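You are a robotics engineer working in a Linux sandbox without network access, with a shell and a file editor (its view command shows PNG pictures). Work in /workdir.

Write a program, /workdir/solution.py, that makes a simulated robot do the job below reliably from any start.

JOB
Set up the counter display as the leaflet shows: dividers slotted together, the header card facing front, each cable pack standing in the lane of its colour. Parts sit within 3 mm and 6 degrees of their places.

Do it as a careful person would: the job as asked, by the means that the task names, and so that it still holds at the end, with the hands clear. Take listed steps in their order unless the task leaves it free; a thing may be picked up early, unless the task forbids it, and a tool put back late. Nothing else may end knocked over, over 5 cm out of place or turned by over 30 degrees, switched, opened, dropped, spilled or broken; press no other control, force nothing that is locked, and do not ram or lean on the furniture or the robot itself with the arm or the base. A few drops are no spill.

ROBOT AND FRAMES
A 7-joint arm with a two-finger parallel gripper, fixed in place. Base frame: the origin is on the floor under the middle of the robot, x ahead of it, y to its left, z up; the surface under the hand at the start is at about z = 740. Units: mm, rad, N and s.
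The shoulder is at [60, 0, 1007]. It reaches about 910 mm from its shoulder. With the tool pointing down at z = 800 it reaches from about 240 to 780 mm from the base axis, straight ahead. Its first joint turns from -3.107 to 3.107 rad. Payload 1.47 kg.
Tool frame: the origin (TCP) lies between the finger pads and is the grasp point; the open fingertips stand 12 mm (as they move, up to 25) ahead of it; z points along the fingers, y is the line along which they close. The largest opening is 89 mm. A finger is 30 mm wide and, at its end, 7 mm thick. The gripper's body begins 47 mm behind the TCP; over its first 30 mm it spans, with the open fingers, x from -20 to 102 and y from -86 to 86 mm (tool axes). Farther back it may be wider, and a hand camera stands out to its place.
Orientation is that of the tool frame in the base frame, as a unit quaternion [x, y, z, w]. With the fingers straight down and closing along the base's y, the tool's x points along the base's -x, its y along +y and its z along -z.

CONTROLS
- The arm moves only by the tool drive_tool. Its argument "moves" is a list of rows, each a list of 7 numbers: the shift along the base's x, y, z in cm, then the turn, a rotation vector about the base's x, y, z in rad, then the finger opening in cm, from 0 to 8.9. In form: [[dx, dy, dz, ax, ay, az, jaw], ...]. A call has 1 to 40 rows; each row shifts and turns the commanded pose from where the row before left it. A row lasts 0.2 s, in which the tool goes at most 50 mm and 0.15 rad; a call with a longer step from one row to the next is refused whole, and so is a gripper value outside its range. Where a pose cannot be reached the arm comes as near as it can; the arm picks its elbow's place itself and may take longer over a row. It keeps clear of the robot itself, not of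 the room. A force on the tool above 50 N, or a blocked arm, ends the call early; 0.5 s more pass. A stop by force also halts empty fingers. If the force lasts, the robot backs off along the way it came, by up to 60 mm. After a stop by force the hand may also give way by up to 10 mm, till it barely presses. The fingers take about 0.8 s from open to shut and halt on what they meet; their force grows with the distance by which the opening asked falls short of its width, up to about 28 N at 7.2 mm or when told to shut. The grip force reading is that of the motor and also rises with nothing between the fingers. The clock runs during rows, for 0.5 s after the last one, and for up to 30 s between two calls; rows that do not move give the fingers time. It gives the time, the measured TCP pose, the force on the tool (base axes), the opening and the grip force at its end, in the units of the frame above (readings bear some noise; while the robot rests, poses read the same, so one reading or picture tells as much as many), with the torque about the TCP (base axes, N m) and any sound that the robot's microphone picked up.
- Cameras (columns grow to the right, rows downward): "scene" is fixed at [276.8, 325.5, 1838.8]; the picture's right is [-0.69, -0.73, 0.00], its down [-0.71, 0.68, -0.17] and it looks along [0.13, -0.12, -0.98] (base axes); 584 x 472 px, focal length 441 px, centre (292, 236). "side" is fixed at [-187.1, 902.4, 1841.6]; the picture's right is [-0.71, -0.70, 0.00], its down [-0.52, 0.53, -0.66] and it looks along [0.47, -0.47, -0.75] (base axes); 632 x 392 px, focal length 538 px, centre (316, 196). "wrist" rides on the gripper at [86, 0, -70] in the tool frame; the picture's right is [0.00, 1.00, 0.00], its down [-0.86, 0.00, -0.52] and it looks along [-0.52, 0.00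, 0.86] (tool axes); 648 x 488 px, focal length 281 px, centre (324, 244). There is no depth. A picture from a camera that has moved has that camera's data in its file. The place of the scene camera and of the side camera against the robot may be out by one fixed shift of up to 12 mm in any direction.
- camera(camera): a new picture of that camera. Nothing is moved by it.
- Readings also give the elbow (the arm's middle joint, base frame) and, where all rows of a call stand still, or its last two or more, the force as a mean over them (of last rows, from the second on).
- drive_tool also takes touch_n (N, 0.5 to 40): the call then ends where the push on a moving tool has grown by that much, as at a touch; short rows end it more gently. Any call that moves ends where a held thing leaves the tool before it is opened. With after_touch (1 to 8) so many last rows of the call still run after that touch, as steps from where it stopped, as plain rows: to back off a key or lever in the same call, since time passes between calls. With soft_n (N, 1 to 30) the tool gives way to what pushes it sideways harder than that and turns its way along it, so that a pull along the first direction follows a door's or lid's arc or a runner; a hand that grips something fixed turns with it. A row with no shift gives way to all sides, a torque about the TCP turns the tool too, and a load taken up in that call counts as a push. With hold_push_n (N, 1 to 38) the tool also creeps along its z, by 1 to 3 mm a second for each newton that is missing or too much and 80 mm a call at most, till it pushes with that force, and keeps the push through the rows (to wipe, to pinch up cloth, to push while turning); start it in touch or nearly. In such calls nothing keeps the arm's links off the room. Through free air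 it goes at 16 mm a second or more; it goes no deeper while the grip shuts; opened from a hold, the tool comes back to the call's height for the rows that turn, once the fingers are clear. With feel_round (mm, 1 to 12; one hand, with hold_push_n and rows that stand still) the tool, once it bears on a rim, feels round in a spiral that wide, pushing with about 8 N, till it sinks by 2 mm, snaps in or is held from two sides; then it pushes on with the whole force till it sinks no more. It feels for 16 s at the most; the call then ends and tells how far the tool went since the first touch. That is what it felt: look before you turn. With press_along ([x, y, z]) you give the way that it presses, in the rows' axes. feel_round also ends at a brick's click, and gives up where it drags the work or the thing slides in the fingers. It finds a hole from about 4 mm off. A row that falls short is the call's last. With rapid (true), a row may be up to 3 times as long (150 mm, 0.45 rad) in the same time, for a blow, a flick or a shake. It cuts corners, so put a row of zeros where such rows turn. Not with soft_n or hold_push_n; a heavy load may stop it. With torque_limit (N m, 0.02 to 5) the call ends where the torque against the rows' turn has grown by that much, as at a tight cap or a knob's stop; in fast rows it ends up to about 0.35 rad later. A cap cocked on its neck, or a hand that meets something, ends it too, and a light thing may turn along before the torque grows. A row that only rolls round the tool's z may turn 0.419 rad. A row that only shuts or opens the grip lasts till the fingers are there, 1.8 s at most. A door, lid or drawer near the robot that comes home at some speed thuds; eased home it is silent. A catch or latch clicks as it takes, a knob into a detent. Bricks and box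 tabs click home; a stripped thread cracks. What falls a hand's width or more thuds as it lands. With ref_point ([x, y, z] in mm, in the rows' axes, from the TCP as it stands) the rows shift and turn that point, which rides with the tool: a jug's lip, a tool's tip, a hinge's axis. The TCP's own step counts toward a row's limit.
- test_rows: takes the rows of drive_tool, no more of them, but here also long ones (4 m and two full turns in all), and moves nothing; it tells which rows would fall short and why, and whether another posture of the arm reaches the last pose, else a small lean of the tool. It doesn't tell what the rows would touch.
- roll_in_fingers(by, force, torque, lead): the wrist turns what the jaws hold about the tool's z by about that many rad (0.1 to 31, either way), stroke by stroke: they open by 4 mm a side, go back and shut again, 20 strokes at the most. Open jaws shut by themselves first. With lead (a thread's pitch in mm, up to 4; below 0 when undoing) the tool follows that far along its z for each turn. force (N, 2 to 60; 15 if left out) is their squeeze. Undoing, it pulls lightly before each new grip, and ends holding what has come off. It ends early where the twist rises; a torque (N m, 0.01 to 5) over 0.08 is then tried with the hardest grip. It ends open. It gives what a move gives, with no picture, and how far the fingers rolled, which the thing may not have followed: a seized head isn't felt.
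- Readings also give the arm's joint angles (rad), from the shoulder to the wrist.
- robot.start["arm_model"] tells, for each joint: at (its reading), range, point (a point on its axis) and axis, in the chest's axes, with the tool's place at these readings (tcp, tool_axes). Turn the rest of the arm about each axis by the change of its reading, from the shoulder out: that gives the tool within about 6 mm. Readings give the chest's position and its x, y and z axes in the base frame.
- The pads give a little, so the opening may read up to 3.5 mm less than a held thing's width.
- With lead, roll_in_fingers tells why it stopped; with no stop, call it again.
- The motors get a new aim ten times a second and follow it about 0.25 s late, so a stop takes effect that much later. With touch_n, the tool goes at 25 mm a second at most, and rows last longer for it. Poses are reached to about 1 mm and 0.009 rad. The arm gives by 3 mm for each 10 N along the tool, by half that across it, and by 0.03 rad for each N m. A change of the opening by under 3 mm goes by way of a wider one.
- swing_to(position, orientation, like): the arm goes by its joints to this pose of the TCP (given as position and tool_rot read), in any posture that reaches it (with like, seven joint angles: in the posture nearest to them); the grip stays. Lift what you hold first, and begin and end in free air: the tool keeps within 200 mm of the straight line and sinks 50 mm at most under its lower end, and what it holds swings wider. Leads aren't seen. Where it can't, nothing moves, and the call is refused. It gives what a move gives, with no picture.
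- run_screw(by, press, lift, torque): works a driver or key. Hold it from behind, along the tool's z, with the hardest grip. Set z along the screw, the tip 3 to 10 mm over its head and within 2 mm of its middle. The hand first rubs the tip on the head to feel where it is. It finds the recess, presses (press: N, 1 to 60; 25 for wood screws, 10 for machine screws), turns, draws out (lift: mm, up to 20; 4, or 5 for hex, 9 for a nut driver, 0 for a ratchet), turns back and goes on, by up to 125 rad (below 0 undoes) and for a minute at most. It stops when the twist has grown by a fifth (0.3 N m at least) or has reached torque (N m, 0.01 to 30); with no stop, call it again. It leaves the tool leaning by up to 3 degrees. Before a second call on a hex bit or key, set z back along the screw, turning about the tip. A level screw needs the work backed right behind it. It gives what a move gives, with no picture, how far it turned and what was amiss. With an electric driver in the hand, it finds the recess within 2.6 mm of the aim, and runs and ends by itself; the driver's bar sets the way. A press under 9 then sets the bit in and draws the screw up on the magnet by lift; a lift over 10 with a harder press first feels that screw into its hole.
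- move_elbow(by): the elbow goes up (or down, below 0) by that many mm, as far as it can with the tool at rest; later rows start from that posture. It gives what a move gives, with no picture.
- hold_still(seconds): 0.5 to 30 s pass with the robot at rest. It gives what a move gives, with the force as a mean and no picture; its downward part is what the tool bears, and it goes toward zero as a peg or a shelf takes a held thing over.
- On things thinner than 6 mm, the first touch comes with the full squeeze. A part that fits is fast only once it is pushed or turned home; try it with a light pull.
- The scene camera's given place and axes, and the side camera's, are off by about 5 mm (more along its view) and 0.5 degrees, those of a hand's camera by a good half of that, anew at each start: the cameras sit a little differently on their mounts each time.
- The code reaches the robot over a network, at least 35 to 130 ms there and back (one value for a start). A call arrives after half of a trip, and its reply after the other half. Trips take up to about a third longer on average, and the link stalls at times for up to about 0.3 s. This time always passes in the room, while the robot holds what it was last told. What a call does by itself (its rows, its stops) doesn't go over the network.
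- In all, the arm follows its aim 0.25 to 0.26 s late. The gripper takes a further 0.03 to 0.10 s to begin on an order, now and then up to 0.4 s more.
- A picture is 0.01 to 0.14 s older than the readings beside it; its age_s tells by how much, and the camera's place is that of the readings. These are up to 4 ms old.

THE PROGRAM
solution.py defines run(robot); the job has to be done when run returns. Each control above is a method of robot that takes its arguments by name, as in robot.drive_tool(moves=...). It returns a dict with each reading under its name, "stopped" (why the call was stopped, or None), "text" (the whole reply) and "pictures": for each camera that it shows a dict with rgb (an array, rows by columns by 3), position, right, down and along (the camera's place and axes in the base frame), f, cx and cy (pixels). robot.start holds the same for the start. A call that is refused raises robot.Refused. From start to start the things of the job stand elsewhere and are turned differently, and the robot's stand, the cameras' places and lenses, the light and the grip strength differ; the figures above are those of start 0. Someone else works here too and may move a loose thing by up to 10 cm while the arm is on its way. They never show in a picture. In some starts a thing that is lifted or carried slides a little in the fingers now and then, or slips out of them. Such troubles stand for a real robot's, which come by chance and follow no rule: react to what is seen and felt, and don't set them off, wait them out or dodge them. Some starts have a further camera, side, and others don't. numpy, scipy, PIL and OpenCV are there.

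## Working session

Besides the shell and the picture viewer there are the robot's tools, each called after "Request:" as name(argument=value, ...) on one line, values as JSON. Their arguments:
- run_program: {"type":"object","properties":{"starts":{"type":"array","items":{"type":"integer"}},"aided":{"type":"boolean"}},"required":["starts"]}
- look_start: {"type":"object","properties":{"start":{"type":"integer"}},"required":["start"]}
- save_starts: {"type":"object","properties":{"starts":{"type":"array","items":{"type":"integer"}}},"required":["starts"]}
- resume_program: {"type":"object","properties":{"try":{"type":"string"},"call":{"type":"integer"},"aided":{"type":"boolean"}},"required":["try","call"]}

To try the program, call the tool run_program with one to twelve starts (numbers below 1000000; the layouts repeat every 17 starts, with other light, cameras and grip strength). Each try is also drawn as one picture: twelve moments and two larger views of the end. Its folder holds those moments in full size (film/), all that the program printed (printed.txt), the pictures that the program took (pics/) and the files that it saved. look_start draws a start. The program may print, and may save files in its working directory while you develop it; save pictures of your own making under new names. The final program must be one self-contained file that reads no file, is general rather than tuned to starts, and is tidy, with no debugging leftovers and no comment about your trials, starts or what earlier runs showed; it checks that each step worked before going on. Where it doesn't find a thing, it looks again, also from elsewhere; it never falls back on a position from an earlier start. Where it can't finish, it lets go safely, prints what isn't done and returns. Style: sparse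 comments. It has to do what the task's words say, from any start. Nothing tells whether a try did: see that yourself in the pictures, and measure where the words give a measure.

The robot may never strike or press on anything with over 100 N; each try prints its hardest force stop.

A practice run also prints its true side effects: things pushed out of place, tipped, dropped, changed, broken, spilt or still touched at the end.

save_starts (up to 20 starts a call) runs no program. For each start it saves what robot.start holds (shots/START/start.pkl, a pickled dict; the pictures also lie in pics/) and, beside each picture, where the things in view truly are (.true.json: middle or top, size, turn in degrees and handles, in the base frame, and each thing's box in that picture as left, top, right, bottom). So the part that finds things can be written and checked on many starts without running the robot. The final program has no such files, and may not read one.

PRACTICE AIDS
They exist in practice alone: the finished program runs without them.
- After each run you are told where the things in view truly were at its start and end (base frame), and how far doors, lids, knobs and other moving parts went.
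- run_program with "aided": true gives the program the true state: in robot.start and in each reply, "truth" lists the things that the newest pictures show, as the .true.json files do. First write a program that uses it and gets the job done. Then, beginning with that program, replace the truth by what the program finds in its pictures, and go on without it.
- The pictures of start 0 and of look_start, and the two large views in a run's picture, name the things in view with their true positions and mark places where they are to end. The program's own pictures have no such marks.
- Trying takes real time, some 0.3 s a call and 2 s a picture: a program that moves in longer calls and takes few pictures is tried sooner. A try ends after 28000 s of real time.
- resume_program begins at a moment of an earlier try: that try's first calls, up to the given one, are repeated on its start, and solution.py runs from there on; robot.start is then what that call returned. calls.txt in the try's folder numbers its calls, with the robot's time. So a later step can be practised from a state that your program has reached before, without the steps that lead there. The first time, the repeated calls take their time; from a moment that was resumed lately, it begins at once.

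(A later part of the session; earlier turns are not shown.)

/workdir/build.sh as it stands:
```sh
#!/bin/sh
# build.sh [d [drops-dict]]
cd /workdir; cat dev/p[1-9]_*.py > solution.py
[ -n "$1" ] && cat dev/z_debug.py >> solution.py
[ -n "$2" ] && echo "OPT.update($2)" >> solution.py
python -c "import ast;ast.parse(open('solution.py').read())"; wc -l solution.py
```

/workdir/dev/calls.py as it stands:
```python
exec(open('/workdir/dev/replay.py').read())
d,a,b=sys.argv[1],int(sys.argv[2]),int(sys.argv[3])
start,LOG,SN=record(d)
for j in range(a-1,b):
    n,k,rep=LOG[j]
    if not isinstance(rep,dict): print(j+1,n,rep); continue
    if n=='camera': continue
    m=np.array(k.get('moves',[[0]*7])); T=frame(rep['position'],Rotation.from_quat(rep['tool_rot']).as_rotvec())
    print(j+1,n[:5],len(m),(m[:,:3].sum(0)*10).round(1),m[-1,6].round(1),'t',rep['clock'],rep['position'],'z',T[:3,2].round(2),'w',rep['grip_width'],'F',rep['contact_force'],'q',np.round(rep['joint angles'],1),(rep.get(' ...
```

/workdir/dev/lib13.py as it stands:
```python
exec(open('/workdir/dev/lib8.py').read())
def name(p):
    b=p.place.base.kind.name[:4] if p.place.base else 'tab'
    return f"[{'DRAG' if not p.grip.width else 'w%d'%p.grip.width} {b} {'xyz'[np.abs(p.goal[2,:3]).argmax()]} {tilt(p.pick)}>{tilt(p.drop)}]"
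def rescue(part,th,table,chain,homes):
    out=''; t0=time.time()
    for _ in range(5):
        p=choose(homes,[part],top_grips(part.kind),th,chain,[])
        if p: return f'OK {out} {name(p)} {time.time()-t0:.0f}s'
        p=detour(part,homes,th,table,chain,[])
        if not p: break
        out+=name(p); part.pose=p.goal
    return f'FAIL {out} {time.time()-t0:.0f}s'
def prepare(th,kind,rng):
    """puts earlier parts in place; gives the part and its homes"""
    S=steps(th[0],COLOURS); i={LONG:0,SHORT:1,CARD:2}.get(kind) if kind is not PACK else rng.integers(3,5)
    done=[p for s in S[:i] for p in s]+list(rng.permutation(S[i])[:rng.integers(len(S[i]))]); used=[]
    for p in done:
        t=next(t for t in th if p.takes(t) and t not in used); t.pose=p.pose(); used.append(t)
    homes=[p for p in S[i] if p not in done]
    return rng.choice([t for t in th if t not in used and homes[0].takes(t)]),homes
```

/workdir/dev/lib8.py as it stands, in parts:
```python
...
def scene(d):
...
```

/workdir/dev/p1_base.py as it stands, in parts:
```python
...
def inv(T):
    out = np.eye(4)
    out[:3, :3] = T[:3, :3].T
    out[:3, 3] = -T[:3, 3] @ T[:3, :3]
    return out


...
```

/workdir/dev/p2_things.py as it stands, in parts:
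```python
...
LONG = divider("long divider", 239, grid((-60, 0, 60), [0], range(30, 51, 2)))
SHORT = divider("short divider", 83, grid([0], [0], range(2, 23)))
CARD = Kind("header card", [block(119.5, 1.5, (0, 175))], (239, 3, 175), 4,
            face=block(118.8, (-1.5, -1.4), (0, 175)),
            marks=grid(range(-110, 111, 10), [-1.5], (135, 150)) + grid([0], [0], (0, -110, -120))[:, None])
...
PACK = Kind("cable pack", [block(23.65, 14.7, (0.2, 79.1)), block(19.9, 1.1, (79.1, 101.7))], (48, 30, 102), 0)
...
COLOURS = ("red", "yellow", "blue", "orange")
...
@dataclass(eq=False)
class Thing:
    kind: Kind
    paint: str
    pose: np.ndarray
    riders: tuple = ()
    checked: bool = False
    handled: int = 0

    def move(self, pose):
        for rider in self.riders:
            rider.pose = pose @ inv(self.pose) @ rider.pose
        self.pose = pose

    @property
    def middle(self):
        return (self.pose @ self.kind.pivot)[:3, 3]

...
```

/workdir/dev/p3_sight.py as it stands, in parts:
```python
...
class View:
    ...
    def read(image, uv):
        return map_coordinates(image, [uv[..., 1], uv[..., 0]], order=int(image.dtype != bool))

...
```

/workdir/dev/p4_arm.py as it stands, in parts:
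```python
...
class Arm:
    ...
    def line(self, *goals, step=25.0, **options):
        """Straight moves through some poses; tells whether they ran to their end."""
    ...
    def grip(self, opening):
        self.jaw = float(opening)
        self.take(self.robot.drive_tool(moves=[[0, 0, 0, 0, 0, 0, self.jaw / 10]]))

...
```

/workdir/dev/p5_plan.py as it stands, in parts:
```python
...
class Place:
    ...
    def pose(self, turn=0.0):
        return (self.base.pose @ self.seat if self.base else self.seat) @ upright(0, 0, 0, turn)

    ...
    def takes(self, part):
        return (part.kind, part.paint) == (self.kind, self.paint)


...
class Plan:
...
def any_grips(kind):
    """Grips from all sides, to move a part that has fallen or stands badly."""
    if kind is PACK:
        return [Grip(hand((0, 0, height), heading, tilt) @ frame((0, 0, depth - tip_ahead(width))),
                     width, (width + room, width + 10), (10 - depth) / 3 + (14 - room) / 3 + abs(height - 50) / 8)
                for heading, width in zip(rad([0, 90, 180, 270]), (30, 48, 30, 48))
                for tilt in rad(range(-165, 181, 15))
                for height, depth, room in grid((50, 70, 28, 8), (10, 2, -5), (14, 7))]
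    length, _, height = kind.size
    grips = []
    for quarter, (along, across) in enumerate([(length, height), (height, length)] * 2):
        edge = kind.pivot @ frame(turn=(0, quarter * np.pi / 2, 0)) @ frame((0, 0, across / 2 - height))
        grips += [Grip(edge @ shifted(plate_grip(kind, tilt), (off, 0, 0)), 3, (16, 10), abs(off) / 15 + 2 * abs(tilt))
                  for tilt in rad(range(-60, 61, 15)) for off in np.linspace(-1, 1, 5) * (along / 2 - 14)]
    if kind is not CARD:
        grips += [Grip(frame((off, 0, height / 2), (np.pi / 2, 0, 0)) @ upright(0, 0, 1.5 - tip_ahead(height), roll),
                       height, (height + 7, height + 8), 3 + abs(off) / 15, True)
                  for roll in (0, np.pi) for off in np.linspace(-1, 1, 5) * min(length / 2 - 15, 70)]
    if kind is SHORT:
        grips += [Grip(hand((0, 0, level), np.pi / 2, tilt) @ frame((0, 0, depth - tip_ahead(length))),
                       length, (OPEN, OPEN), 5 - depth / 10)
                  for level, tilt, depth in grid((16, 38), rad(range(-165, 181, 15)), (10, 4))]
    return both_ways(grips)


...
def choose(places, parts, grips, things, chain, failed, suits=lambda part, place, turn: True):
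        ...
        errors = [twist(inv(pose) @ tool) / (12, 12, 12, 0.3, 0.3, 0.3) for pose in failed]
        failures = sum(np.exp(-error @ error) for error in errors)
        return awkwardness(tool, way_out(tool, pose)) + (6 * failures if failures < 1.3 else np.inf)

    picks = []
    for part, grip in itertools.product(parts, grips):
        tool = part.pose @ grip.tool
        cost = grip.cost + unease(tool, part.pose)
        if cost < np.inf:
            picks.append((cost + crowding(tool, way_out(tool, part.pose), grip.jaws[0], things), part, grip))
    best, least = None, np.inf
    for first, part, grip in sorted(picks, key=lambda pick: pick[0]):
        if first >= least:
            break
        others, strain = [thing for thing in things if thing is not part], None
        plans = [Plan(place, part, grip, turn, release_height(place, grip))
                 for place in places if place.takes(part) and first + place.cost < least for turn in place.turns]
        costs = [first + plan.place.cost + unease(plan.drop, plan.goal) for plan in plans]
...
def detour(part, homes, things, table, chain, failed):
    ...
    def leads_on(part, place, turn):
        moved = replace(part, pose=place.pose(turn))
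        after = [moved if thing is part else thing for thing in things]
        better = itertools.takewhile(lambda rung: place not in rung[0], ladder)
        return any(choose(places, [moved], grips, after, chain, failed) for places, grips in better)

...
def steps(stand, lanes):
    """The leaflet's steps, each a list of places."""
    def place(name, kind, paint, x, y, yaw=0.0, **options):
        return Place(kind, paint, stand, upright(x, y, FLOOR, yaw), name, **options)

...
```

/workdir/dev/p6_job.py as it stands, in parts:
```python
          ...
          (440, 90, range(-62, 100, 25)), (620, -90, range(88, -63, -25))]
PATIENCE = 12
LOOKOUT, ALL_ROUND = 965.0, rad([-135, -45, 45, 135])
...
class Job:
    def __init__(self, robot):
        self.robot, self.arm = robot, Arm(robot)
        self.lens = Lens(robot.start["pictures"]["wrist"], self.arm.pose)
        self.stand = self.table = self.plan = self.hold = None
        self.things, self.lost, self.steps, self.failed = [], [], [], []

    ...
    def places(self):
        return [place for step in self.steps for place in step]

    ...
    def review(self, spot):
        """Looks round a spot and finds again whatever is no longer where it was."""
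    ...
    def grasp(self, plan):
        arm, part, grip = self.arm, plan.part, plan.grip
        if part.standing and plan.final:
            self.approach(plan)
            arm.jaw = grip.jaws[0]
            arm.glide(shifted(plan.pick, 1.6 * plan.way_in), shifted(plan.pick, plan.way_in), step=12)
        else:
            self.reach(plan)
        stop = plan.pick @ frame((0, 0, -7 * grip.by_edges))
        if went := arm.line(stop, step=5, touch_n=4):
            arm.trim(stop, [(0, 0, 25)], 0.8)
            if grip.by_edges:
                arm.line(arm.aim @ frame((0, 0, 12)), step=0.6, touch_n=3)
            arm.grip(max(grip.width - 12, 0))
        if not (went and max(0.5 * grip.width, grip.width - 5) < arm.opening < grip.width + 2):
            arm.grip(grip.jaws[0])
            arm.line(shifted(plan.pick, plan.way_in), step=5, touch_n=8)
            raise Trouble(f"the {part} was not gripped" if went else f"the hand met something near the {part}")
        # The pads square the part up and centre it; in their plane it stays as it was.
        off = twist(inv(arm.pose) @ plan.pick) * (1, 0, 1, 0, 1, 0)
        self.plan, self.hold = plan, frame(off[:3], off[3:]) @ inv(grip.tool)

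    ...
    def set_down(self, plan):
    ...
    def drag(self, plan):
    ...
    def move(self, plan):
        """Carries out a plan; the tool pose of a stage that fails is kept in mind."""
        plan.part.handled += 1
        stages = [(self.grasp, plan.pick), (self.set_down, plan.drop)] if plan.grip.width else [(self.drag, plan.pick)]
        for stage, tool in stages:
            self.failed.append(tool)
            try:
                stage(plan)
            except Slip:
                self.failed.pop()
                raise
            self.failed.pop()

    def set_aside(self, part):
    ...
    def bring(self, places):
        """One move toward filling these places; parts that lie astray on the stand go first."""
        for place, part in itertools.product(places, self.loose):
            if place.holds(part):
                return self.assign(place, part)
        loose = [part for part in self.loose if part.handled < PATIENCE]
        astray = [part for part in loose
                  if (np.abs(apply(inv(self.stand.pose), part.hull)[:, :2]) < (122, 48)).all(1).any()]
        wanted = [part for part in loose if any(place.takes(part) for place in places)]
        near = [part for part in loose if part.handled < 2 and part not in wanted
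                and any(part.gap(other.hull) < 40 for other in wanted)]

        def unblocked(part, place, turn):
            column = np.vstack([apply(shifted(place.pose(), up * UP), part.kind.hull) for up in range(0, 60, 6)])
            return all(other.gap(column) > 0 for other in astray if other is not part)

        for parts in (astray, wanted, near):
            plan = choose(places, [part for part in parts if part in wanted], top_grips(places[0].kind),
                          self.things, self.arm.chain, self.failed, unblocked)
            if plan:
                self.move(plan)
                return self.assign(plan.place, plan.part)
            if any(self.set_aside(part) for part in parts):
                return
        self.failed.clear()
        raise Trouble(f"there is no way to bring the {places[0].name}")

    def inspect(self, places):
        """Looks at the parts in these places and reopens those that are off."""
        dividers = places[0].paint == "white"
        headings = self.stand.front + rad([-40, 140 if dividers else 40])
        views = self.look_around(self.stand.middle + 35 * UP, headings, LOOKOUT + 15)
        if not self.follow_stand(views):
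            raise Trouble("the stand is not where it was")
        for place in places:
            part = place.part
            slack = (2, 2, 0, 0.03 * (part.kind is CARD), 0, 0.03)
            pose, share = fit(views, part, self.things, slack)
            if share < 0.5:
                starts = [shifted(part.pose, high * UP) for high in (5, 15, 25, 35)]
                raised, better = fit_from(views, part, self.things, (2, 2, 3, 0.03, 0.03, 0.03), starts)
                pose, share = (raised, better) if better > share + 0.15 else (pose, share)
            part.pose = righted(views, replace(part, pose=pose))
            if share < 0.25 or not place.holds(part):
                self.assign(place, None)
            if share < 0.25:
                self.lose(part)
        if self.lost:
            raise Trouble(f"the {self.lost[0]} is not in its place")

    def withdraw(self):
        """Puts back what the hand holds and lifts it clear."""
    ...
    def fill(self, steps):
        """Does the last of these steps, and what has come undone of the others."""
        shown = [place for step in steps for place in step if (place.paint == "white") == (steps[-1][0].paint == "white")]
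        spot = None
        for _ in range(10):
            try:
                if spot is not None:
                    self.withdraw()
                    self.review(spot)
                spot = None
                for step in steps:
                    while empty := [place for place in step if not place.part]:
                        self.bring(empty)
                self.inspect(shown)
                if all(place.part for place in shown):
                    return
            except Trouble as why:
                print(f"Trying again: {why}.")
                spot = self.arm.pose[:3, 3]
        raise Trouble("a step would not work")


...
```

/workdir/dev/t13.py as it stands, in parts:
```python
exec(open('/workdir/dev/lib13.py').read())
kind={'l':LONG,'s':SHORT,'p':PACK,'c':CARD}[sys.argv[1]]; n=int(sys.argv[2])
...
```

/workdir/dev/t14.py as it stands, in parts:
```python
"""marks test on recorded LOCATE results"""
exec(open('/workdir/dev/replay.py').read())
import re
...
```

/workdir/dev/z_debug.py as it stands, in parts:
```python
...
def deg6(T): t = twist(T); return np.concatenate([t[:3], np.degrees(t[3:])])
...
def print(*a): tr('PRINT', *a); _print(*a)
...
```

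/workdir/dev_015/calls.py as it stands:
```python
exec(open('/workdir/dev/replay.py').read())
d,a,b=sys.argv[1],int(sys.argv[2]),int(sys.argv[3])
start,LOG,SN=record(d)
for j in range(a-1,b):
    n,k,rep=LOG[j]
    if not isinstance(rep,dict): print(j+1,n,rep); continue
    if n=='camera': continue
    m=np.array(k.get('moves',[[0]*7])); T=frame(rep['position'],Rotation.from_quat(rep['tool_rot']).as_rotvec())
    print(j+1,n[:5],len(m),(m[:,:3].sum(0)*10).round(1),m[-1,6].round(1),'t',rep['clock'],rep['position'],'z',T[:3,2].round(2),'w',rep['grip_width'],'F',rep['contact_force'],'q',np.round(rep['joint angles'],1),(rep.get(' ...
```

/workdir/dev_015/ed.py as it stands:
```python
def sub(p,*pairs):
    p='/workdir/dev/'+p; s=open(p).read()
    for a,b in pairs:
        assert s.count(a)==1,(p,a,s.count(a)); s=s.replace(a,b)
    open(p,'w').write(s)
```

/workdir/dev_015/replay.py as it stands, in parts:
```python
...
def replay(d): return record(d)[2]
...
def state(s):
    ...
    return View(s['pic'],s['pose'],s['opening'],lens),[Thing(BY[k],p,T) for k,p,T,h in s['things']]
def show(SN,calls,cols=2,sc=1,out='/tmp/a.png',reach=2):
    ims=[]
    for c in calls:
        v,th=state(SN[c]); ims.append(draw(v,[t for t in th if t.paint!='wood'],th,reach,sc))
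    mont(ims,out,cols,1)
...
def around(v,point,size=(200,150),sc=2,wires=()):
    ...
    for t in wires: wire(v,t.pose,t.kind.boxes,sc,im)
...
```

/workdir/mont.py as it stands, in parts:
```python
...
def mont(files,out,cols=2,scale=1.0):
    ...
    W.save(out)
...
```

```bash
cd /workdir && cat > /tmp/v.py <<'E'
exec(open('/workdir/dev/replay.py').read())
ims=[]
for d,kind in (('017_start87',SHORT),('017_start92',LONG),('017_start97',LONG)):
    SN=replay(d); ks=sorted(SN)
    for c in ks[-4:][::1][:3]:
        v,th=state(SN[c]); ts=[t for t in th if t.kind is kind and not t.standing] or [th[0]]
        t=min(ts,key=lambda t:np.linalg.norm(t.middle-th[0].middle))
        ims.append(around(v,t.middle,(300,200),2,[t]))
mont(ims,'/tmp/a.png',3,1)
E
python /tmp/v.py
```

```text
(no output)
```

View /tmp/a.png

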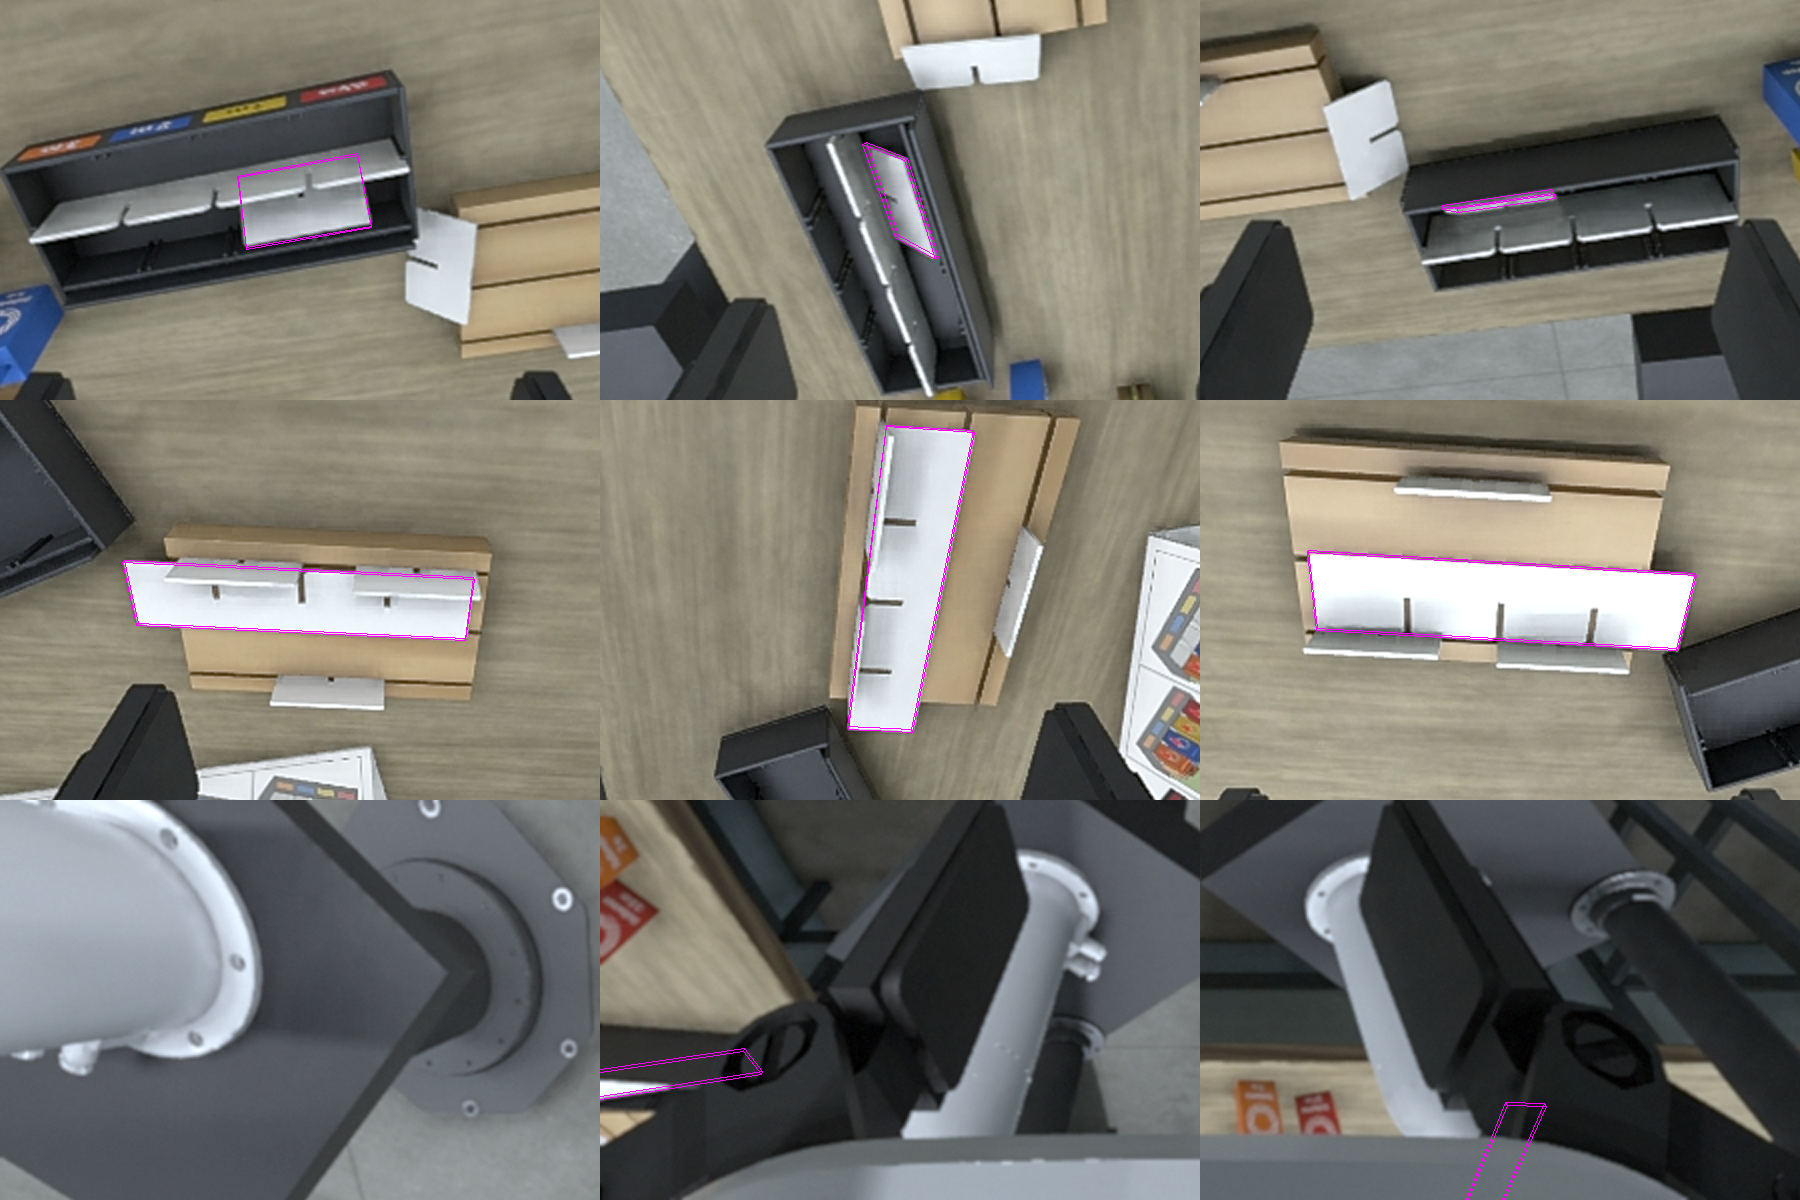

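```bash
cd /workdir && python dev/calls.py 017_start92 144 149 | cut -c1-130; python dev/calls.py 017_start92 293 298 | cut -c1-130; python dev/calls.py 017_start87 189 192 | cut -c1-130; cat dev/slip.py | head -20; for f in runs/01[2-7]*/trace.txt; do awk -v f=$f '/ PLAN /{p=$0; inj=0} /INJECT/{inj=1} /held/{h=$1} /left the tool/ && !/practice/{print substr(f,6,11), $1-h, substr(p,1,75), "|", substr($0,length($0)-22)}' $f; done
```

```text
144 drive 1 [-0.8  0.6 -0.7] 5.9 t 325.6 [486.9, 444.8, 852.6] z [-0. -0. -1.] w 59.0 F [-0.4, 0.7, -0.4] q [ 0.8  0.6 -0.   1.5  
145 drive 12 [  0.8  -0.6 -57.3] 5.9 t 328.6 [487.4, 444.7, 794.8] z [-0. -0. -1.] w 59.0 F [0.4, -0.2, 0.1] q [ 0.8  0.7 -0.   1.
146 drive 20 [  0.   0. -12.] 5.9 t 332.3 [488.1, 445.3, 787.4] z [-0. -0. -1.] w 59.0 F [-0.8, -0.8, 1.2] q [ 0.8  0.7 -0.   1.6 
147 drive 1 [0. 0. 0.] 4.0 t 333.7 [486.2, 446.1, 788.3] z [-0. -0. -1.] w 54.8 F [-3.8, -0.9, 3.6] q [ 0.8  0.7 -0.   1.6  0.   0
148 drive 1 [0. 0. 0.] 5.9 t 335.0 [486.1, 446.1, 788.3] z [-0. -0. -1.] w 58.4 F [-0.3, 0.2, -0.5] q [ 0.8  0.7 -0.   1.6  0.   0
149 drive 14 [-1.2 -1.1 65.7] 5.9 t 338.4 [485.7, 444.5, 854.4] z [ 0. -0. -1.] w 58.4 F [-0.7, 0.2, 0.5] q [ 0.8  0.6 -0.   1.5  
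293 drive 1 [-0.7 -0.1  0.8] 5.9 t 784.8 [488.1, 480.2, 853.6] z [ 0.    0.01 -1.  ] w 58.8 F [-0.1, -1.0, -0.6] q [ 0.8  0.7  0. 
294 drive 12 [  0.7   0.1 -58.8] 5.9 t 787.8 [488.9, 480.4, 796.3] z [-0. -0. -1.] w 59.7 F [-2.1, 0.4, 1.5] q [ 0.8  0.8  0.   1.
295 drive 20 [  0.   0. -12.] 5.9 t 789.9 [488.8, 480.6, 793.4] z [-0.01 -0.   -1.  ] w 59.1 F [-1.5, 0.3, 0.1] q [ 0.8  0.8  0.  
296 drive 1 [0. 0. 0.] 4.0 t 791.0 [481.7, 481.4, 795.6] z [-0.02 -0.01 -1.  ] w 43.5 F [-14.8, -5.9, 7.2] q [ 0.8  0.8  0.   1.4 
297 drive 1 [0. 0. 0.] 5.9 t 792.8 [480.2, 481.4, 796.0] z [-0.03 -0.01 -1.  ] w 58.3 F [-0.4, -1.0, 0.0] q [ 0.8  0.8  0.   1.4 -
298 drive 13 [-0.3  0.2 60.2] 5.9 t 795.9 [489.9, 481.3, 854.1] z [ 0. -0. -1.] w 58.3 F [-0.4, -0.4, -0.2] q [ 0.8  0.7  0.   1.4
189 drive 40 [  17.1   10.4 -180. ] 1.6 t 366.2 [523.7, 282.6, 897.8] z [-0.6   0.33 -0.73] w 15.5 F [-0.3, 0.1, 0.1] q [ 0.3  0.7
190 drive 13 [  0.   0. -65.] 1.6 t 369.4 [523.8, 282.2, 833.6] z [-0.59  0.33 -0.73] w 15.5 F [-0.6, 0.1, -0.7] q [ 0.3  0.8  0.1
191 drive 13 [-38.7  21.4 -47.6] 1.6 t 372.1 [498.2, 296.1, 803.1] z [-0.59  0.33 -0.73] w 16.0 F [-0.4, 0.8, 0.7] q [ 0.3  0.8  0
192 drive 1 [0. 0. 0.] 1.6 t 372.9 [498.7, 295.9, 803.6] z [-0.59  0.33 -0.73] w 15.5 F [-1.0, 0.0, 0.5] q [ 0.3  0.8  0.   1.5  0
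exec(open('/workdir/dev/replay.py').read())
for d in sys.argv[1:]:
    start,LOG,SN=record(d); print('==',d)
    for i,(n,k,rep) in enumerate(LOG):
        if isinstance(rep,dict) and 'left the tool' in (rep.get('stopped') or ''):
            for j in range(i-4,i+2):
                n,k,rep=LOG[j]
                print(j+1,n,len(k.get('moves',[])),rep.get('clock'),rep.get('position'),rep.get('grip_width'),rep.get('grip_force'),rep.get('stopped'),rep.get('sound'),[x for x in rep if x not in ('clock','position','grip_width','grip_force','stopped','text','pictures','truth','tool_rot','contact_force','wrist_torque','joint angles','elbow','chest position','chest axes')])
            print(LOG[i][2]['text'][:400])
012_start43 0 195 PLAN short divider at 60 mm [537.  48.] tilt 10 16 False | mmande [ 0.4 -0.1  4.2]
012_start43 0 195 PLAN short divider at 60 mm [537.  48.] tilt 10 16 False |  now the measured one).
012_start49 0 200 PLAN short divider at -60 mm [256. 529.] tilt 10 16 False |  commande [0.9 0.4 3.2]
012_start49 0 200 PLAN short divider at -60 mm [256. 529.] tilt 10 16 False |  now the measured one).
013_start34 316 307 PLAN orange pack, back row [283.  93.] tilt 11 52 True | w the  [-0.5  0.6  0.2]
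013_start34 0 307 PLAN orange pack, back row [283.  93.] tilt 11 52 True |  now the measured one).
013_start37 0 102 PLAN short divider at 60 mm [ 64. 657.] tilt 10 16 True | mmande [ 0.4 -0.1  2.5]
013_start37 0 102 PLAN short divider at 60 mm [ 64. 657.] tilt 10 16 True |  now the measured one).
013_start44 360 351 PLAN orange pack, front row [437. 191.] tilt 11 52 True | w the  [-1.8 -0.6 -0.4]
013_start44 0 351 PLAN orange pack, front row [437. 191.] tilt 11 52 True |  now the measured one).
014_start33 0 287 PLAN blue pack, back row blue cable pack [425. 359. 791.] tilts 11 11 w |  [ 413.6  373.  1051.8]
014_start33 0 330 PLAN red pack, back row red cable pack [405. 253. 791.] tilts 11 11 w 4 |  [ 404.2  250.1 1007.7]
014_start33 0 619 PLAN aside blue cable pack [496. 368. 755.] tilts 15 75 w 48 to [320. 2 | .9] [500.5 369.  883.6]
014_start37 0 122 PLAN short divider at 0 mm short divider [-20. 743. 770.] tilts 20 20 w | .1] [-18.2 739.6 830.7]
015_start40 0 46 PLAN long divider long divider [163. 770. 770.] tilts 30 30 w 3 to [312. | .8] [288.4 599.9 879.5]
015_start40 0 46 PLAN long divider long divider [163. 770. 770.] tilts 30 30 w 3 to [312. | .6] [288.4 599.8 879.2]
015_start40 0 1817 PLAN aside long divider [223. 711. 863.] tilts 45 45 w 3 to [223. 712. |  [ 226.8  707.5 1013.9]
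015_start58 0 91 PLAN short divider at 0 mm short divider [460. 491. 770.] tilts 10 10 w  | .1] [460.9 488.2 834.5]
015_start58 0 773 PLAN blue pack, front row blue cable pack [ 304. -289.  791.] tilts 11  | .4] [402.   78.3 981. ]
015_start59 0 352 PLAN red pack, back row red cable pack [ 394. -105.  791.] tilts 11 11  |  [ 389.6 -107.8 1054.7]
015_start59 0 601 PLAN aside red cable pack [363. -52. 765.] tilts 15 75 w 30 to [400. -5 | .3] [390.1 -61.5 846.7]
016_start71 0 452 PLAN aside rack | short divider [ 26. 524. 742.] tilts 0 90 w 52 to [ 7 | .5] [ 52.7 502.1 854.4]
017_start90 0 217 PLAN aside rack | short divider [297. 613. 741.] tilts 0 90 w 52 to [14 | .4] [238.6 588.3 889.2]
```

```bash
cd /workdir && python - <<'E'
exec(open('dev/ed.py').read())
sub('p2_things.py',('''class Thing:
    kind: Kind''','''class Thing:
    """`barred` holds the widths of the grips that have failed on it as it lies."""
    kind: Kind'''),("    handled: int = 0\n","    handled: int = 0\n    barred: tuple = ()\n"))
sub('p5_plan.py',("        if cost < np.inf:\n            picks","        if cost < np.inf and grip.width not in part.barred:\n            picks"),
("moved = replace(part, pose=place.pose(turn))","moved = replace(part, pose=place.pose(turn), barred=())"),
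("for off in np.linspace(-1, 1, 5) * min(length / 2 - 15, 70)]","for off in np.linspace(-1, 1, 9) * (length / 2 - 12)]"))
sub('p6_job.py',('''        """Carries out a plan; the tool pose of a stage that fails is kept in mind."""
        plan.part.handled += 1
        stages = [(self.grasp, plan.pick), (self.set_down, plan.drop)] if plan.grip.width else [(self.drag, plan.pick)]
        for stage, tool in stages:
            self.failed.append(tool)
            try:
                stage(plan)
            except Slip:
                self.failed.pop()
                raise
            self.failed.pop()
''','''        """Carries out a plan, and keeps in mind where and with which grip it fails."""
        part = plan.part
        part.handled += 1
        try:
            if plan.grip.width:
                self.grasp(plan)
                self.set_down(plan)
            else:
                self.drag(plan)
        except Trouble as why:
            self.spot = self.arm.pose[:3, 3]
            if not isinstance(why, Slip):
                self.failed.append(plan.drop if self.plan else plan.pick)
                if not (self.plan or part.standing):
                    part.barred += (plan.grip.width,)
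            raise
        for thing in self.things:
            thing.barred = ()
'''),
("self.stand = self.table = self.plan = self.hold = None","self.stand = self.table = self.plan = self.hold = self.spot = None"),
('''        self.failed.clear()
        raise Trouble''','''        self.failed.clear()
        for part in wanted:
            self.spot, part.barred = part.middle, ()
        raise Trouble'''),
('''        dividers = places[0].paint == "white"
''','''        self.spot, dividers = self.stand.middle, places[0].paint == "white"
'''),
('''        spot = None
        for _ in range(10):
            try:
                if spot is not None:
                    self.withdraw()
                    self.review(spot)
                spot = None
''','''        self.spot, troubled = self.stand.middle, False
        for _ in range(TRIES):
            try:
                if troubled:
                    self.withdraw()
                    self.review(self.spot)
                troubled = False
'''),("                spot = self.arm.pose[:3, 3]\n        raise","                troubled = True\n        raise"),
("PATIENCE = 12","PATIENCE, TRIES = 12, 14"),
("if went := arm.line(stop, step=5, touch_n=4):","if went := arm.line(stop, step=5 if part.standing else 2.5, touch_n=4):"))
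E
cat > dev/t15.py <<'E'
"""t15.py RUN CALL kind [barred]: offline rescue from a recorded state"""
exec(open('/workdir/dev/lib13.py').read())
d,c,kind=sys.argv[1],int(sys.argv[2]),{'l':LONG,'s':SHORT,'p':PACK,'c':CARD}[sys.argv[3]]
_,table,chain=scene(d); SN=replay(d); th=state(SN[min(k for k in SN if k>c)])[1]
part=min([t for t in th if t.kind is kind and not t.standing],key=lambda t:np.linalg.norm(t.middle-th[0].middle)); part.barred=tuple(map(int,sys.argv[4:]))
homes=[p for s in steps(th[0],COLOURS) for p in s if p.takes(part)]
print(d,part.middle.round(),deg6(inv(th[0].pose)@part.pose@kind.pivot).round(),rescue(part,th,table,chain,homes))
E
sed -i 's/out+=name(p); part.pose=p.goal/out+=name(p); part.pose=p.goal; part.barred=()/' dev/lib13.py
(python dev/t15.py 017_start87 186 s 3; python dev/t15.py 017_start92 165 l 52) & python dev/t15.py 017_start97 95 l; wait
```

```text
017_start87 [465. 309. 763.] [-53.  15.  23. -41.  -0.   0.] OK [w83 rack z 4>45] [w3 stan z 10>10] 6s
017_start97 [223. 549. 768.] [ -12.   -9.   28.   -6. -120. -118.] OK [w52 stan x 11>90][w3 rack z 30>60] [w3 stan z 15>15] 11s
017_start92 [487. 410. 768.] [-213.  140.   28.   88.  -20.  -20.] OK [DRAG tab y 0>0][w52 rack x 0>90] [w3 stan z 70>20] 23s
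```

```bash
cd /workdir && ./build.sh d "drops={'header card':1},steps=[2],most=1,cap=450,late=26"
```

```text
1748 solution.py
```

Request:
run_program(starts=[102,103,104,105,106,107,108,109,110,111,112,113], aided=true)

```text
start 102: the program ran to its end; ended at 1163 s after 452 calls; force stops 0; side effects: none; picture: runs/018_start102/film.png
truly, at the start (base frame, mm): display stand middle [491.0, 271.0, 769.0], turned -85.0 degrees; long divider middle [510.0, 580.0, 770.0], turned -90.0 degrees; short divider middle [460.0, 640.0, 770.0], turned -90.0 degrees; short divider middle [460.0, 520.0, 770.0], turned -90.0 degrees; short divider middle [560.0, 580.0, 770.0], turned -90.0 degrees; header card middle [579.0, 0.0, 831.0], turned -90.0 degrees; red cable pack middle [317.0, 21.0, 791.0], turned -164.0 degrees; red cable pack middle [353.0, -83.0, 791.0], turned -96.0 degrees; yellow cable pack middle [404.0, 91.0, 791.0], turned -85.0 degrees; yellow cable pack middle [511.0, -160.0, 791.0], turned -63.0 degrees; blue cable pack middle [429.0, -54.0, 791.0], turned -71.0 degrees; blue cable pack middle [330.0, 174.0, 791.0], turned -80.0 degrees; orange cable pack middle [511.0, 29.0, 791.0], turned -105.0 degrees; orange cable pack middle [283.0, 94.0, 791.0], turned -98.0 degrees
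truly, at the end (base frame, mm): display stand middle [491.0, 271.0, 769.0], turned -85.0 degrees; long divider middle [510.0, 580.0, 770.0], turned -90.0 degrees; short divider middle [460.0, 640.0, 770.0], turned -90.0 degrees; short divider middle [460.0, 520.0, 770.0], turned -90.0 degrees; short divider middle [560.0, 580.0, 770.0], turned -90.0 degrees; header card middle [579.0, 0.0, 831.0], turned -90.0 degrees; red cable pack middle [317.0, 21.0, 791.0], turned -164.0 degrees; red cable pack middle [353.0, -83.0, 791.0], turned -96.0 degrees; yellow cable pack middle [404.0, 91.0, 791.0], turned -85.0 degrees; yellow cable pack middle [511.0, -160.0, 791.0], turned -63.0 degrees; blue cable pack middle [429.0, -54.0, 791.0], turned -71.0 degrees; blue cable pack middle [330.0, 174.0, 791.0], turned -80.0 degrees; orange cable pack middle [511.0, 29.0, 791.0], turned -105.0 degrees; orange cable pack middle [283.0, 94.0, 791.0], turned -98.0 degrees; leaflet middle [833.0, 437.0, 873.0], turned -82.0 degrees
Trying again: the part slipped out.
Trying again: the header card was not found again.
Trying again: the header card was not found again.
Trying again: the header card was not found again.
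CUT OFF

start 103: the simulator could not run this start; take another

start 104: the program ran to its end; ended at 1237 s after 452 calls; force stops 0; side effects: none; picture: runs/018_start104/film.png
truly, at the start (base frame, mm): display stand middle [444.0, 258.0, 769.0], turned -97.0 degrees; long divider middle [510.0, 530.0, 770.0], turned -90.0 degrees; short divider middle [460.0, 590.0, 770.0], turned -90.0 degrees; short divider middle [460.0, 470.0, 770.0], turned -90.0 degrees; short divider middle [560.0, 530.0, 770.0], turned -90.0 degrees; header card middle [579.0, -50.0, 831.0], turned -90.0 degrees; red cable pack middle [447.0, -12.0, 791.0], turned -97.0 degrees; red cable pack middle [364.0, -17.0, 791.0], turned -44.0 degrees; yellow cable pack middle [406.0, 59.0, 791.0], turned -79.0 degrees; yellow cable pack middle [467.0, -122.0, 791.0], turned -75.0 degrees; blue cable pack middle [307.0, -187.0, 791.0], turned -51.0 degrees; blue cable pack middle [483.0, 88.0, 791.0], turned -86.0 degrees; orange cable pack middle [505.0, -30.0, 791.0], turned -89.0 degrees; orange cable pack middle [294.0, -32.0, 791.0], turned -72.0 degrees
truly, at the end (base frame, mm): display stand middle [444.0, 258.0, 769.0], turned -97.0 degrees; long divider middle [510.0, 530.0, 770.0], turned -90.0 degrees; short divider middle [460.0, 590.0, 770.0], turned -90.0 degrees; short divider middle [460.0, 470.0, 770.0], turned -90.0 degrees; short divider middle [560.0, 530.0, 770.0], turned -90.0 degrees; header card middle [580.0, -45.0, 831.0], turned -90.0 degrees; red cable pack middle [447.0, -12.0, 791.0], turned -97.0 degrees; red cable pack middle [364.0, -17.0, 791.0], turned -44.0 degrees; yellow cable pack middle [406.0, 59.0, 791.0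], turned -79.0 degrees; yellow cable pack middle [467.0, -122.0, 791.0], turned -75.0 degrees; blue cable pack middle [307.0, -187.0, 791.0], turned -51.0 degrees; blue cable pack middle [483.0, 88.0, 791.0], turned -86.0 degrees; orange cable pack middle [505.0, -30.0, 791.0], turned -89.0 degrees; orange cable pack middle [294.0, -32.0, 791.0], turned -72.0 degrees
Trying again: the part slipped out.
Trying again: the header card was not found again.
Trying again: the header card was not found again.
Trying again: the header card was not found again.
Trying again: the header card was not found again.
Trying again: the header card was not found again.
CUT OFF

start 105: the simulator could not run this start; take another

start 106: the program ran to its end; ended at 408 s after 191 calls; force stops 0; side effects: none; picture: runs/018_start106/film.png
truly, at the start (base frame, mm): display stand middle [308.0, 522.0, 769.0], turned -151.0 degrees; long divider middle [127.0, 735.0, 770.0], turned -45.0 degrees; short divider middle [50.0, 742.0, 770.0], turned -45.0 degrees; short divider middle [134.0, 658.0, 770.0], turned -45.0 degrees; short divider middle [163.0, 771.0, 770.0], turned -45.0 degrees; header card middle [586.0, 374.0, 831.0], turned -45.0 degrees; red cable pack middle [425.0, 342.0, 791.0], turned 52.0 degrees; red cable pack middle [431.0, 168.0, 791.0], turned -47.0 degrees; yellow cable pack middle [369.0, 294.0, 791.0], turned -4.0 degrees; yellow cable pack middle [581.0, 162.0, 791.0], turned -12.0 degrees; blue cable pack middle [489.0, 80.0, 791.0], turned 103.0 degrees; blue cable pack middle [454.0, 432.0, 791.0], turned 170.0 degrees; orange cable pack middle [550.0, 287.0, 791.0], turned -57.0 degrees; orange cable pack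 middle [301.0, 231.0, 791.0], turned -41.0 degrees
truly, at the end (base frame, mm): display stand middle [307.0, 520.0, 769.0], turned -151.0 degrees; long divider middle [127.0, 735.0, 770.0], turned -45.0 degrees; short divider middle [50.0, 742.0, 770.0], turned -45.0 degrees; short divider middle [134.0, 658.0, 770.0], turned -45.0 degrees; short divider middle [163.0, 771.0, 770.0], turned -45.0 degrees; header card middle [328.0, 483.0, 831.0], turned -151.0 degrees; red cable pack middle [425.0, 342.0, 791.0], turned 52.0 degrees; red cable pack middle [431.0, 168.0, 791.0], turned -47.0 degrees; yellow cable pack middle [369.0, 294.0, 791.0], turned -4.0 degrees; yellow cable pack middle [581.0, 162.0, 791.0], turned -12.0 degrees; blue cable pack middle [489.0, 80.0, 791.0], turned 103.0 degrees; blue cable pack middle [454.0, 432.0, 791.0], turned 170.0 degrees; orange cable pack middle [550.0, 287.0, 791.0], turned -57.0 degrees; orange cable pack middle [301.0, 231.0, 791.0], turned -41.0 degrees; leaflet middle [490.0, 823.0, 873.0], turned -54.0 degrees
Trying again: the part slipped out.
The display is set up.

start 107: the simulator could not run this start; take another

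start 108: the program ran to its end; ended at 1085 s after 452 calls; force stops 0; side effects: none; picture: runs/018_start108/film.png
truly, at the start (base frame, mm): display stand middle [314.0, 501.0, 769.0], turned -27.0 degrees; long divider middle [163.0, 771.0, 770.0], turned -45.0 degrees; short divider middle [85.0, 778.0, 770.0], turned -45.0 degrees; short divider middle [170.0, 693.0, 770.0], turned -45.0 degrees; short divider middle [198.0, 806.0, 770.0], turned -45.0 degrees; header card middle [622.0, 409.0, 831.0], turned -45.0 degrees; red cable pack middle [431.0, 346.0, 791.0], turned -55.0 degrees; red cable pack middle [510.0, 278.0, 791.0], turned -29.0 degrees; yellow cable pack middle [293.0, 339.0, 791.0], turned -39.0 degrees; yellow cable pack middle [583.0, 239.0, 791.0], turned -38.0 degrees; blue cable pack middle [575.0, 148.0, 791.0], turned -133.0 degrees; blue cable pack middle [525.0, 415.0, 791.0], turned -72.0 degrees; orange cable pack middle [595.0, 308.0, 791.0], turned -40.0 degrees; orange cable pack middle [422.0, 251.0, 791.0], turned -26.0 degrees
truly, at the end (base frame, mm): display stand middle [314.0, 501.0, 769.0], turned -27.0 degrees; long divider middle [163.0, 771.0, 770.0], turned -45.0 degrees; short divider middle [85.0, 778.0, 770.0], turned -45.0 degrees; short divider middle [170.0, 693.0, 770.0], turned -45.0 degrees; short divider middle [198.0, 806.0, 770.0], turned -45.0 degrees; header card middle [376.0, 521.0, 799.0], turned -24.0 degrees; red cable pack middle [431.0, 346.0, 791.0], turned -55.0 degrees; red cable pack middle [510.0, 278.0, 791.0], turned -29.0 degrees; yellow cable pack middle [293.0, 339.0, 791.0], turned -39.0 degrees; yellow cable pack middle [583.0, 239.0, 791.0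], turned -38.0 degrees; blue cable pack middle [575.0, 148.0, 791.0], turned -133.0 degrees; blue cable pack middle [525.0, 415.0, 791.0], turned -72.0 degrees; orange cable pack middle [595.0, 308.0, 791.0], turned -40.0 degrees; orange cable pack middle [422.0, 251.0, 791.0], turned -26.0 degrees
Trying again: the part slipped out.
Trying again: the header card was not found again.
Trying again: the header card was not found again.
Trying again: the header card was not found again.
Trying again: the header card was not found again.
Trying again: the header card was not found again.
CUT OFF

start 109: the program ran to its end; ended at 1071 s after 452 calls; force stops 0; side effects: none; picture: runs/018_start109/film.png
truly, at the start (base frame, mm): display stand middle [452.0, 158.0, 769.0], turned -65.0 degrees; long divider middle [510.0, 430.0, 770.0], turned -90.0 degrees; short divider middle [460.0, 490.0, 770.0], turned -90.0 degrees; short divider middle [460.0, 370.0, 770.0], turned -90.0 degrees; short divider middle [560.0, 430.0, 770.0], turned -90.0 degrees; header card middle [579.0, -150.0, 831.0], turned -90.0 degrees; red cable pack middle [520.0, -164.0, 791.0], turned -105.0 degrees; red cable pack middle [318.0, -162.0, 791.0], turned -97.0 degrees; yellow cable pack middle [379.0, -75.0, 791.0], turned -11.0 degrees; yellow cable pack middle [530.0, -304.0, 791.0], turned -76.0 degrees; blue cable pack middle [304.0, -289.0, 791.0], turned 36.0 degrees; blue cable pack middle [516.0, -67.0, 791.0], turned -80.0 degrees; orange cable pack middle [430.0, -197.0, 791.0], turned -39.0 degrees; orange cable pack middle [289.0, -80.0, 791.0], turned -85.0 degrees
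truly, at the end (base frame, mm): display stand middle [452.0, 158.0, 769.0], turned -65.0 degrees; long divider middle [510.0, 430.0, 770.0], turned -90.0 degrees; short divider middle [460.0, 490.0, 770.0], turned -90.0 degrees; short divider middle [460.0, 370.0, 770.0], turned -90.0 degrees; short divider middle [560.0, 430.0, 770.0], turned -90.0 degrees; header card middle [571.0, 28.0, 802.0], turned -96.0 degrees; red cable pack middle [520.0, -164.0, 791.0], turned -105.0 degrees; red cable pack middle [318.0, -162.0, 791.0], turned -97.0 degrees; yellow cable pack middle [379.0, -75.0, 791.0], turned -11.0 degrees; yellow cable pack middle [530.0, -304.0, 791.0], turned -76.0 degrees; blue cable pack middle [304.0, -289.0, 791.0], turned 36.0 degrees; blue cable pack middle [516.0, -67.0, 791.0], turned -80.0 degrees; orange cable pack middle [430.0, -197.0, 791.0], turned -39.0 degrees; orange cable pack middle [289.0, -80.0, 791.0], turned -85.0 degrees; leaflet middle [799.0, 280.0, 873.0], turned -76.0 degrees
Trying again: the part slipped out.
Trying again: the header card was not found again.
Trying again: the header card was not found again.
Trying again: the header card was not found again.
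Trying again: the header card was not found again.
Trying again: the header card was not found again.
CUT OFF

start 110: the program ran to its end; ended at 1105 s after 452 calls; force stops 0; side effects: none; picture: runs/018_start110/film.png
truly, at the start (base frame, mm): display stand middle [412.0, 135.0, 769.0], turned 168.0 degrees; long divider middle [510.0, 430.0, 770.0], turned -90.0 degrees; short divider middle [460.0, 490.0, 770.0], turned -90.0 degrees; short divider middle [460.0, 370.0, 770.0], turned -90.0 degrees; short divider middle [560.0, 430.0, 770.0], turned -90.0 degrees; header card middle [579.0, -150.0, 831.0], turned -90.0 degrees; red cable pack middle [394.0, -106.0, 791.0], turned -63.0 degrees; red cable pack middle [334.0, -184.0, 791.0], turned -118.0 degrees; yellow cable pack middle [325.0, 14.0, 791.0], turned -71.0 degrees; yellow cable pack middle [452.0, -226.0, 791.0], turned -58.0 degrees; blue cable pack middle [396.0, -311.0, 791.0], turned 76.0 degrees; blue cable pack middle [432.0, -30.0, 791.0], turned -128.0 degrees; orange cable pack middle [506.0, -104.0, 791.0], turned -85.0 degrees; orange cable pack middle [298.0, -52.0, 791.0], turned 171.0 degrees
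truly, at the end (base frame, mm): display stand middle [412.0, 135.0, 769.0], turned 168.0 degrees; long divider middle [510.0, 430.0, 770.0], turned -90.0 degrees; short divider middle [460.0, 490.0, 770.0], turned -90.0 degrees; short divider middle [460.0, 370.0, 770.0], turned -90.0 degrees; short divider middle [560.0, 430.0, 770.0], turned -90.0 degrees; header card middle [513.0, -63.0, 817.0], turned -86.0 degrees; red cable pack middle [394.0, -106.0, 791.0], turned -63.0 degrees; red cable pack middle [334.0, -184.0, 791.0], turned -118.0 degrees; yellow cable pack middle [325.0, 14.0, 791.0], turned -71.0 degrees; yellow cable pack middle [452.0, -226.0, 791.0], turned -58.0 degrees; blue cable pack middle [396.0, -311.0, 791.0], turned 76.0 degrees; blue cable pack middle [432.0, -30.0, 791.0], turned -128.0 degrees; orange cable pack middle [500.0, -105.0, 792.0], turned -85.0 degrees; orange cable pack middle [298.0, -52.0, 791.0], turned 171.0 degrees
Trying again: the part slipped out.
Trying again: the header card was not found again.
Trying again: the header card was not found again.
Trying again: the header card was not found again.
Trying again: the header card was not found again.
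CUT OFF

start 111: the simulator could not run this start; take another

start 112: the program ran to its end; ended at 1435 s after 452 calls; force stops 0; side effects: none; picture: runs/018_start112/film.png
truly, at the start (base frame, mm): display stand middle [310.0, 370.0, 769.0], turned -145.0 degrees; long divider middle [127.0, 665.0, 770.0], turned -45.0 degrees; short divider middle [50.0, 672.0, 770.0], turned -45.0 degrees; short divider middle [134.0, 587.0, 770.0], turned -45.0 degrees; short divider middle [163.0, 700.0, 770.0], turned -45.0 degrees; header card middle [586.0, 303.0, 831.0], turned -45.0 degrees; red cable pack middle [500.0, 279.0, 791.0], turned -43.0 degrees; red cable pack middle [420.0, 73.0, 791.0], turned -73.0 degrees; yellow cable pack middle [355.0, 227.0, 791.0], turned -74.0 degrees; yellow cable pack middle [575.0, 111.0, 791.0], turned -54.0 degrees; blue cable pack middle [542.0, 31.0, 791.0], turned -139.0 degrees; blue cable pack middle [410.0, 284.0, 791.0], turned -28.0 degrees; orange cable pack middle [550.0, 196.0, 791.0], turned -96.0 degrees; orange cable pack middle [437.0, 191.0, 791.0], turned -38.0 degrees; leaflet middle [411.0, 706.0, 873.0], turned -57.0 degrees
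truly, at the end (base frame, mm): display stand middle [310.0, 370.0, 769.0], turned -145.0 degrees; long divider middle [127.0, 665.0, 770.0], turned -45.0 degrees; short divider middle [50.0, 672.0, 770.0], turned -45.0 degrees; short divider middle [134.0, 587.0, 770.0], turned -45.0 degrees; short divider middle [163.0, 700.0, 770.0], turned -45.0 degrees; header card middle [721.0, 401.0, 741.0], turned -45.0 degrees; red cable pack middle [500.0, 279.0, 791.0], turned -43.0 degrees; red cable pack middle [420.0, 73.0, 791.0], turned -73.0 degrees; yellow cable pack middle [355.0, 227.0, 791.0], turned -74.0 degrees; yellow cable pack middle [575.0, 111.0, 791.0], turned -54.0 degrees; blue cable pack middle [542.0, 31.0, 791.0], turned -139.0 degrees; blue cable pack middle [410.0, 284.0, 791.0], turned -28.0 degrees; orange cable pack middle [550.0, 196.0, 791.0], turned -96.0 degrees; orange cable pack middle [437.0, 191.0, 791.0], turned -38.0 degrees
Trying again: the part slipped out.
Trying again: there is no way to bring the header card.
Trying again: there is no way to bring the header card.
CUT OFF

start 113: the program ran to its end; ended at 1134 s after 452 calls; force stops 0; side effects: none; picture: runs/018_start113/film.png
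truly, at the start (base frame, mm): display stand middle [542.0, 288.0, 769.0], turned -118.0 degrees; long divider middle [610.0, 580.0, 770.0], turned -90.0 degrees; short divider middle [560.0, 640.0, 770.0], turned -90.0 degrees; short divider middle [560.0, 520.0, 770.0], turned -90.0 degrees; short divider middle [660.0, 580.0, 770.0], turned -90.0 degrees; header card middle [679.0, 0.0, 831.0], turned -90.0 degrees; red cable pack middle [554.0, 36.0, 791.0], turned -101.0 degrees; red cable pack middle [483.0, -54.0, 791.0], turned -83.0 degrees; yellow cable pack middle [472.0, 103.0, 791.0], turned -77.0 degrees; yellow cable pack middle [554.0, -109.0, 791.0], turned -96.0 degrees; blue cable pack middle [456.0, -122.0, 791.0], turned -73.0 degrees; blue cable pack middle [558.0, 98.0, 791.0], turned 6.0 degrees; orange cable pack middle [620.0, 38.0, 791.0], turned -85.0 degrees; orange cable pack middle [497.0, 21.0, 791.0], turned -76.0 degrees
truly, at the end (base frame, mm): display stand middle [542.0, 288.0, 769.0], turned -118.0 degrees; long divider middle [610.0, 580.0, 770.0], turned -90.0 degrees; short divider middle [560.0, 640.0, 770.0], turned -90.0 degrees; short divider middle [560.0, 520.0, 770.0], turned -90.0 degrees; short divider middle [660.0, 580.0, 770.0], turned -90.0 degrees; header card middle [609.0, 201.0, 808.0], turned -90.0 degrees; red cable pack middle [554.0, 36.0, 791.0], turned -101.0 degrees; red cable pack middle [483.0, -54.0, 791.0], turned -83.0 degrees; yellow cable pack middle [472.0, 103.0, 791.0], turned -77.0 degrees; yellow cable pack middle [554.0, -109.0, 791.0], turned -96.0 degrees; blue cable pack middle [456.0, -122.0, 791.0], turned -73.0 degrees; blue cable pack middle [558.0, 98.0, 791.0], turned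 5.0 degrees; orange cable pack middle [620.0, 38.0, 791.0], turned -85.0 degrees; orange cable pack middle [497.0, 21.0, 791.0], turned -76.0 degrees
Trying again: the part slipped out.
Trying again: the header card was not found again.
Trying again: the header card was not found again.
Trying again: the header card was not found again.
Trying again: the header card was not found again.
CUT OFF
```

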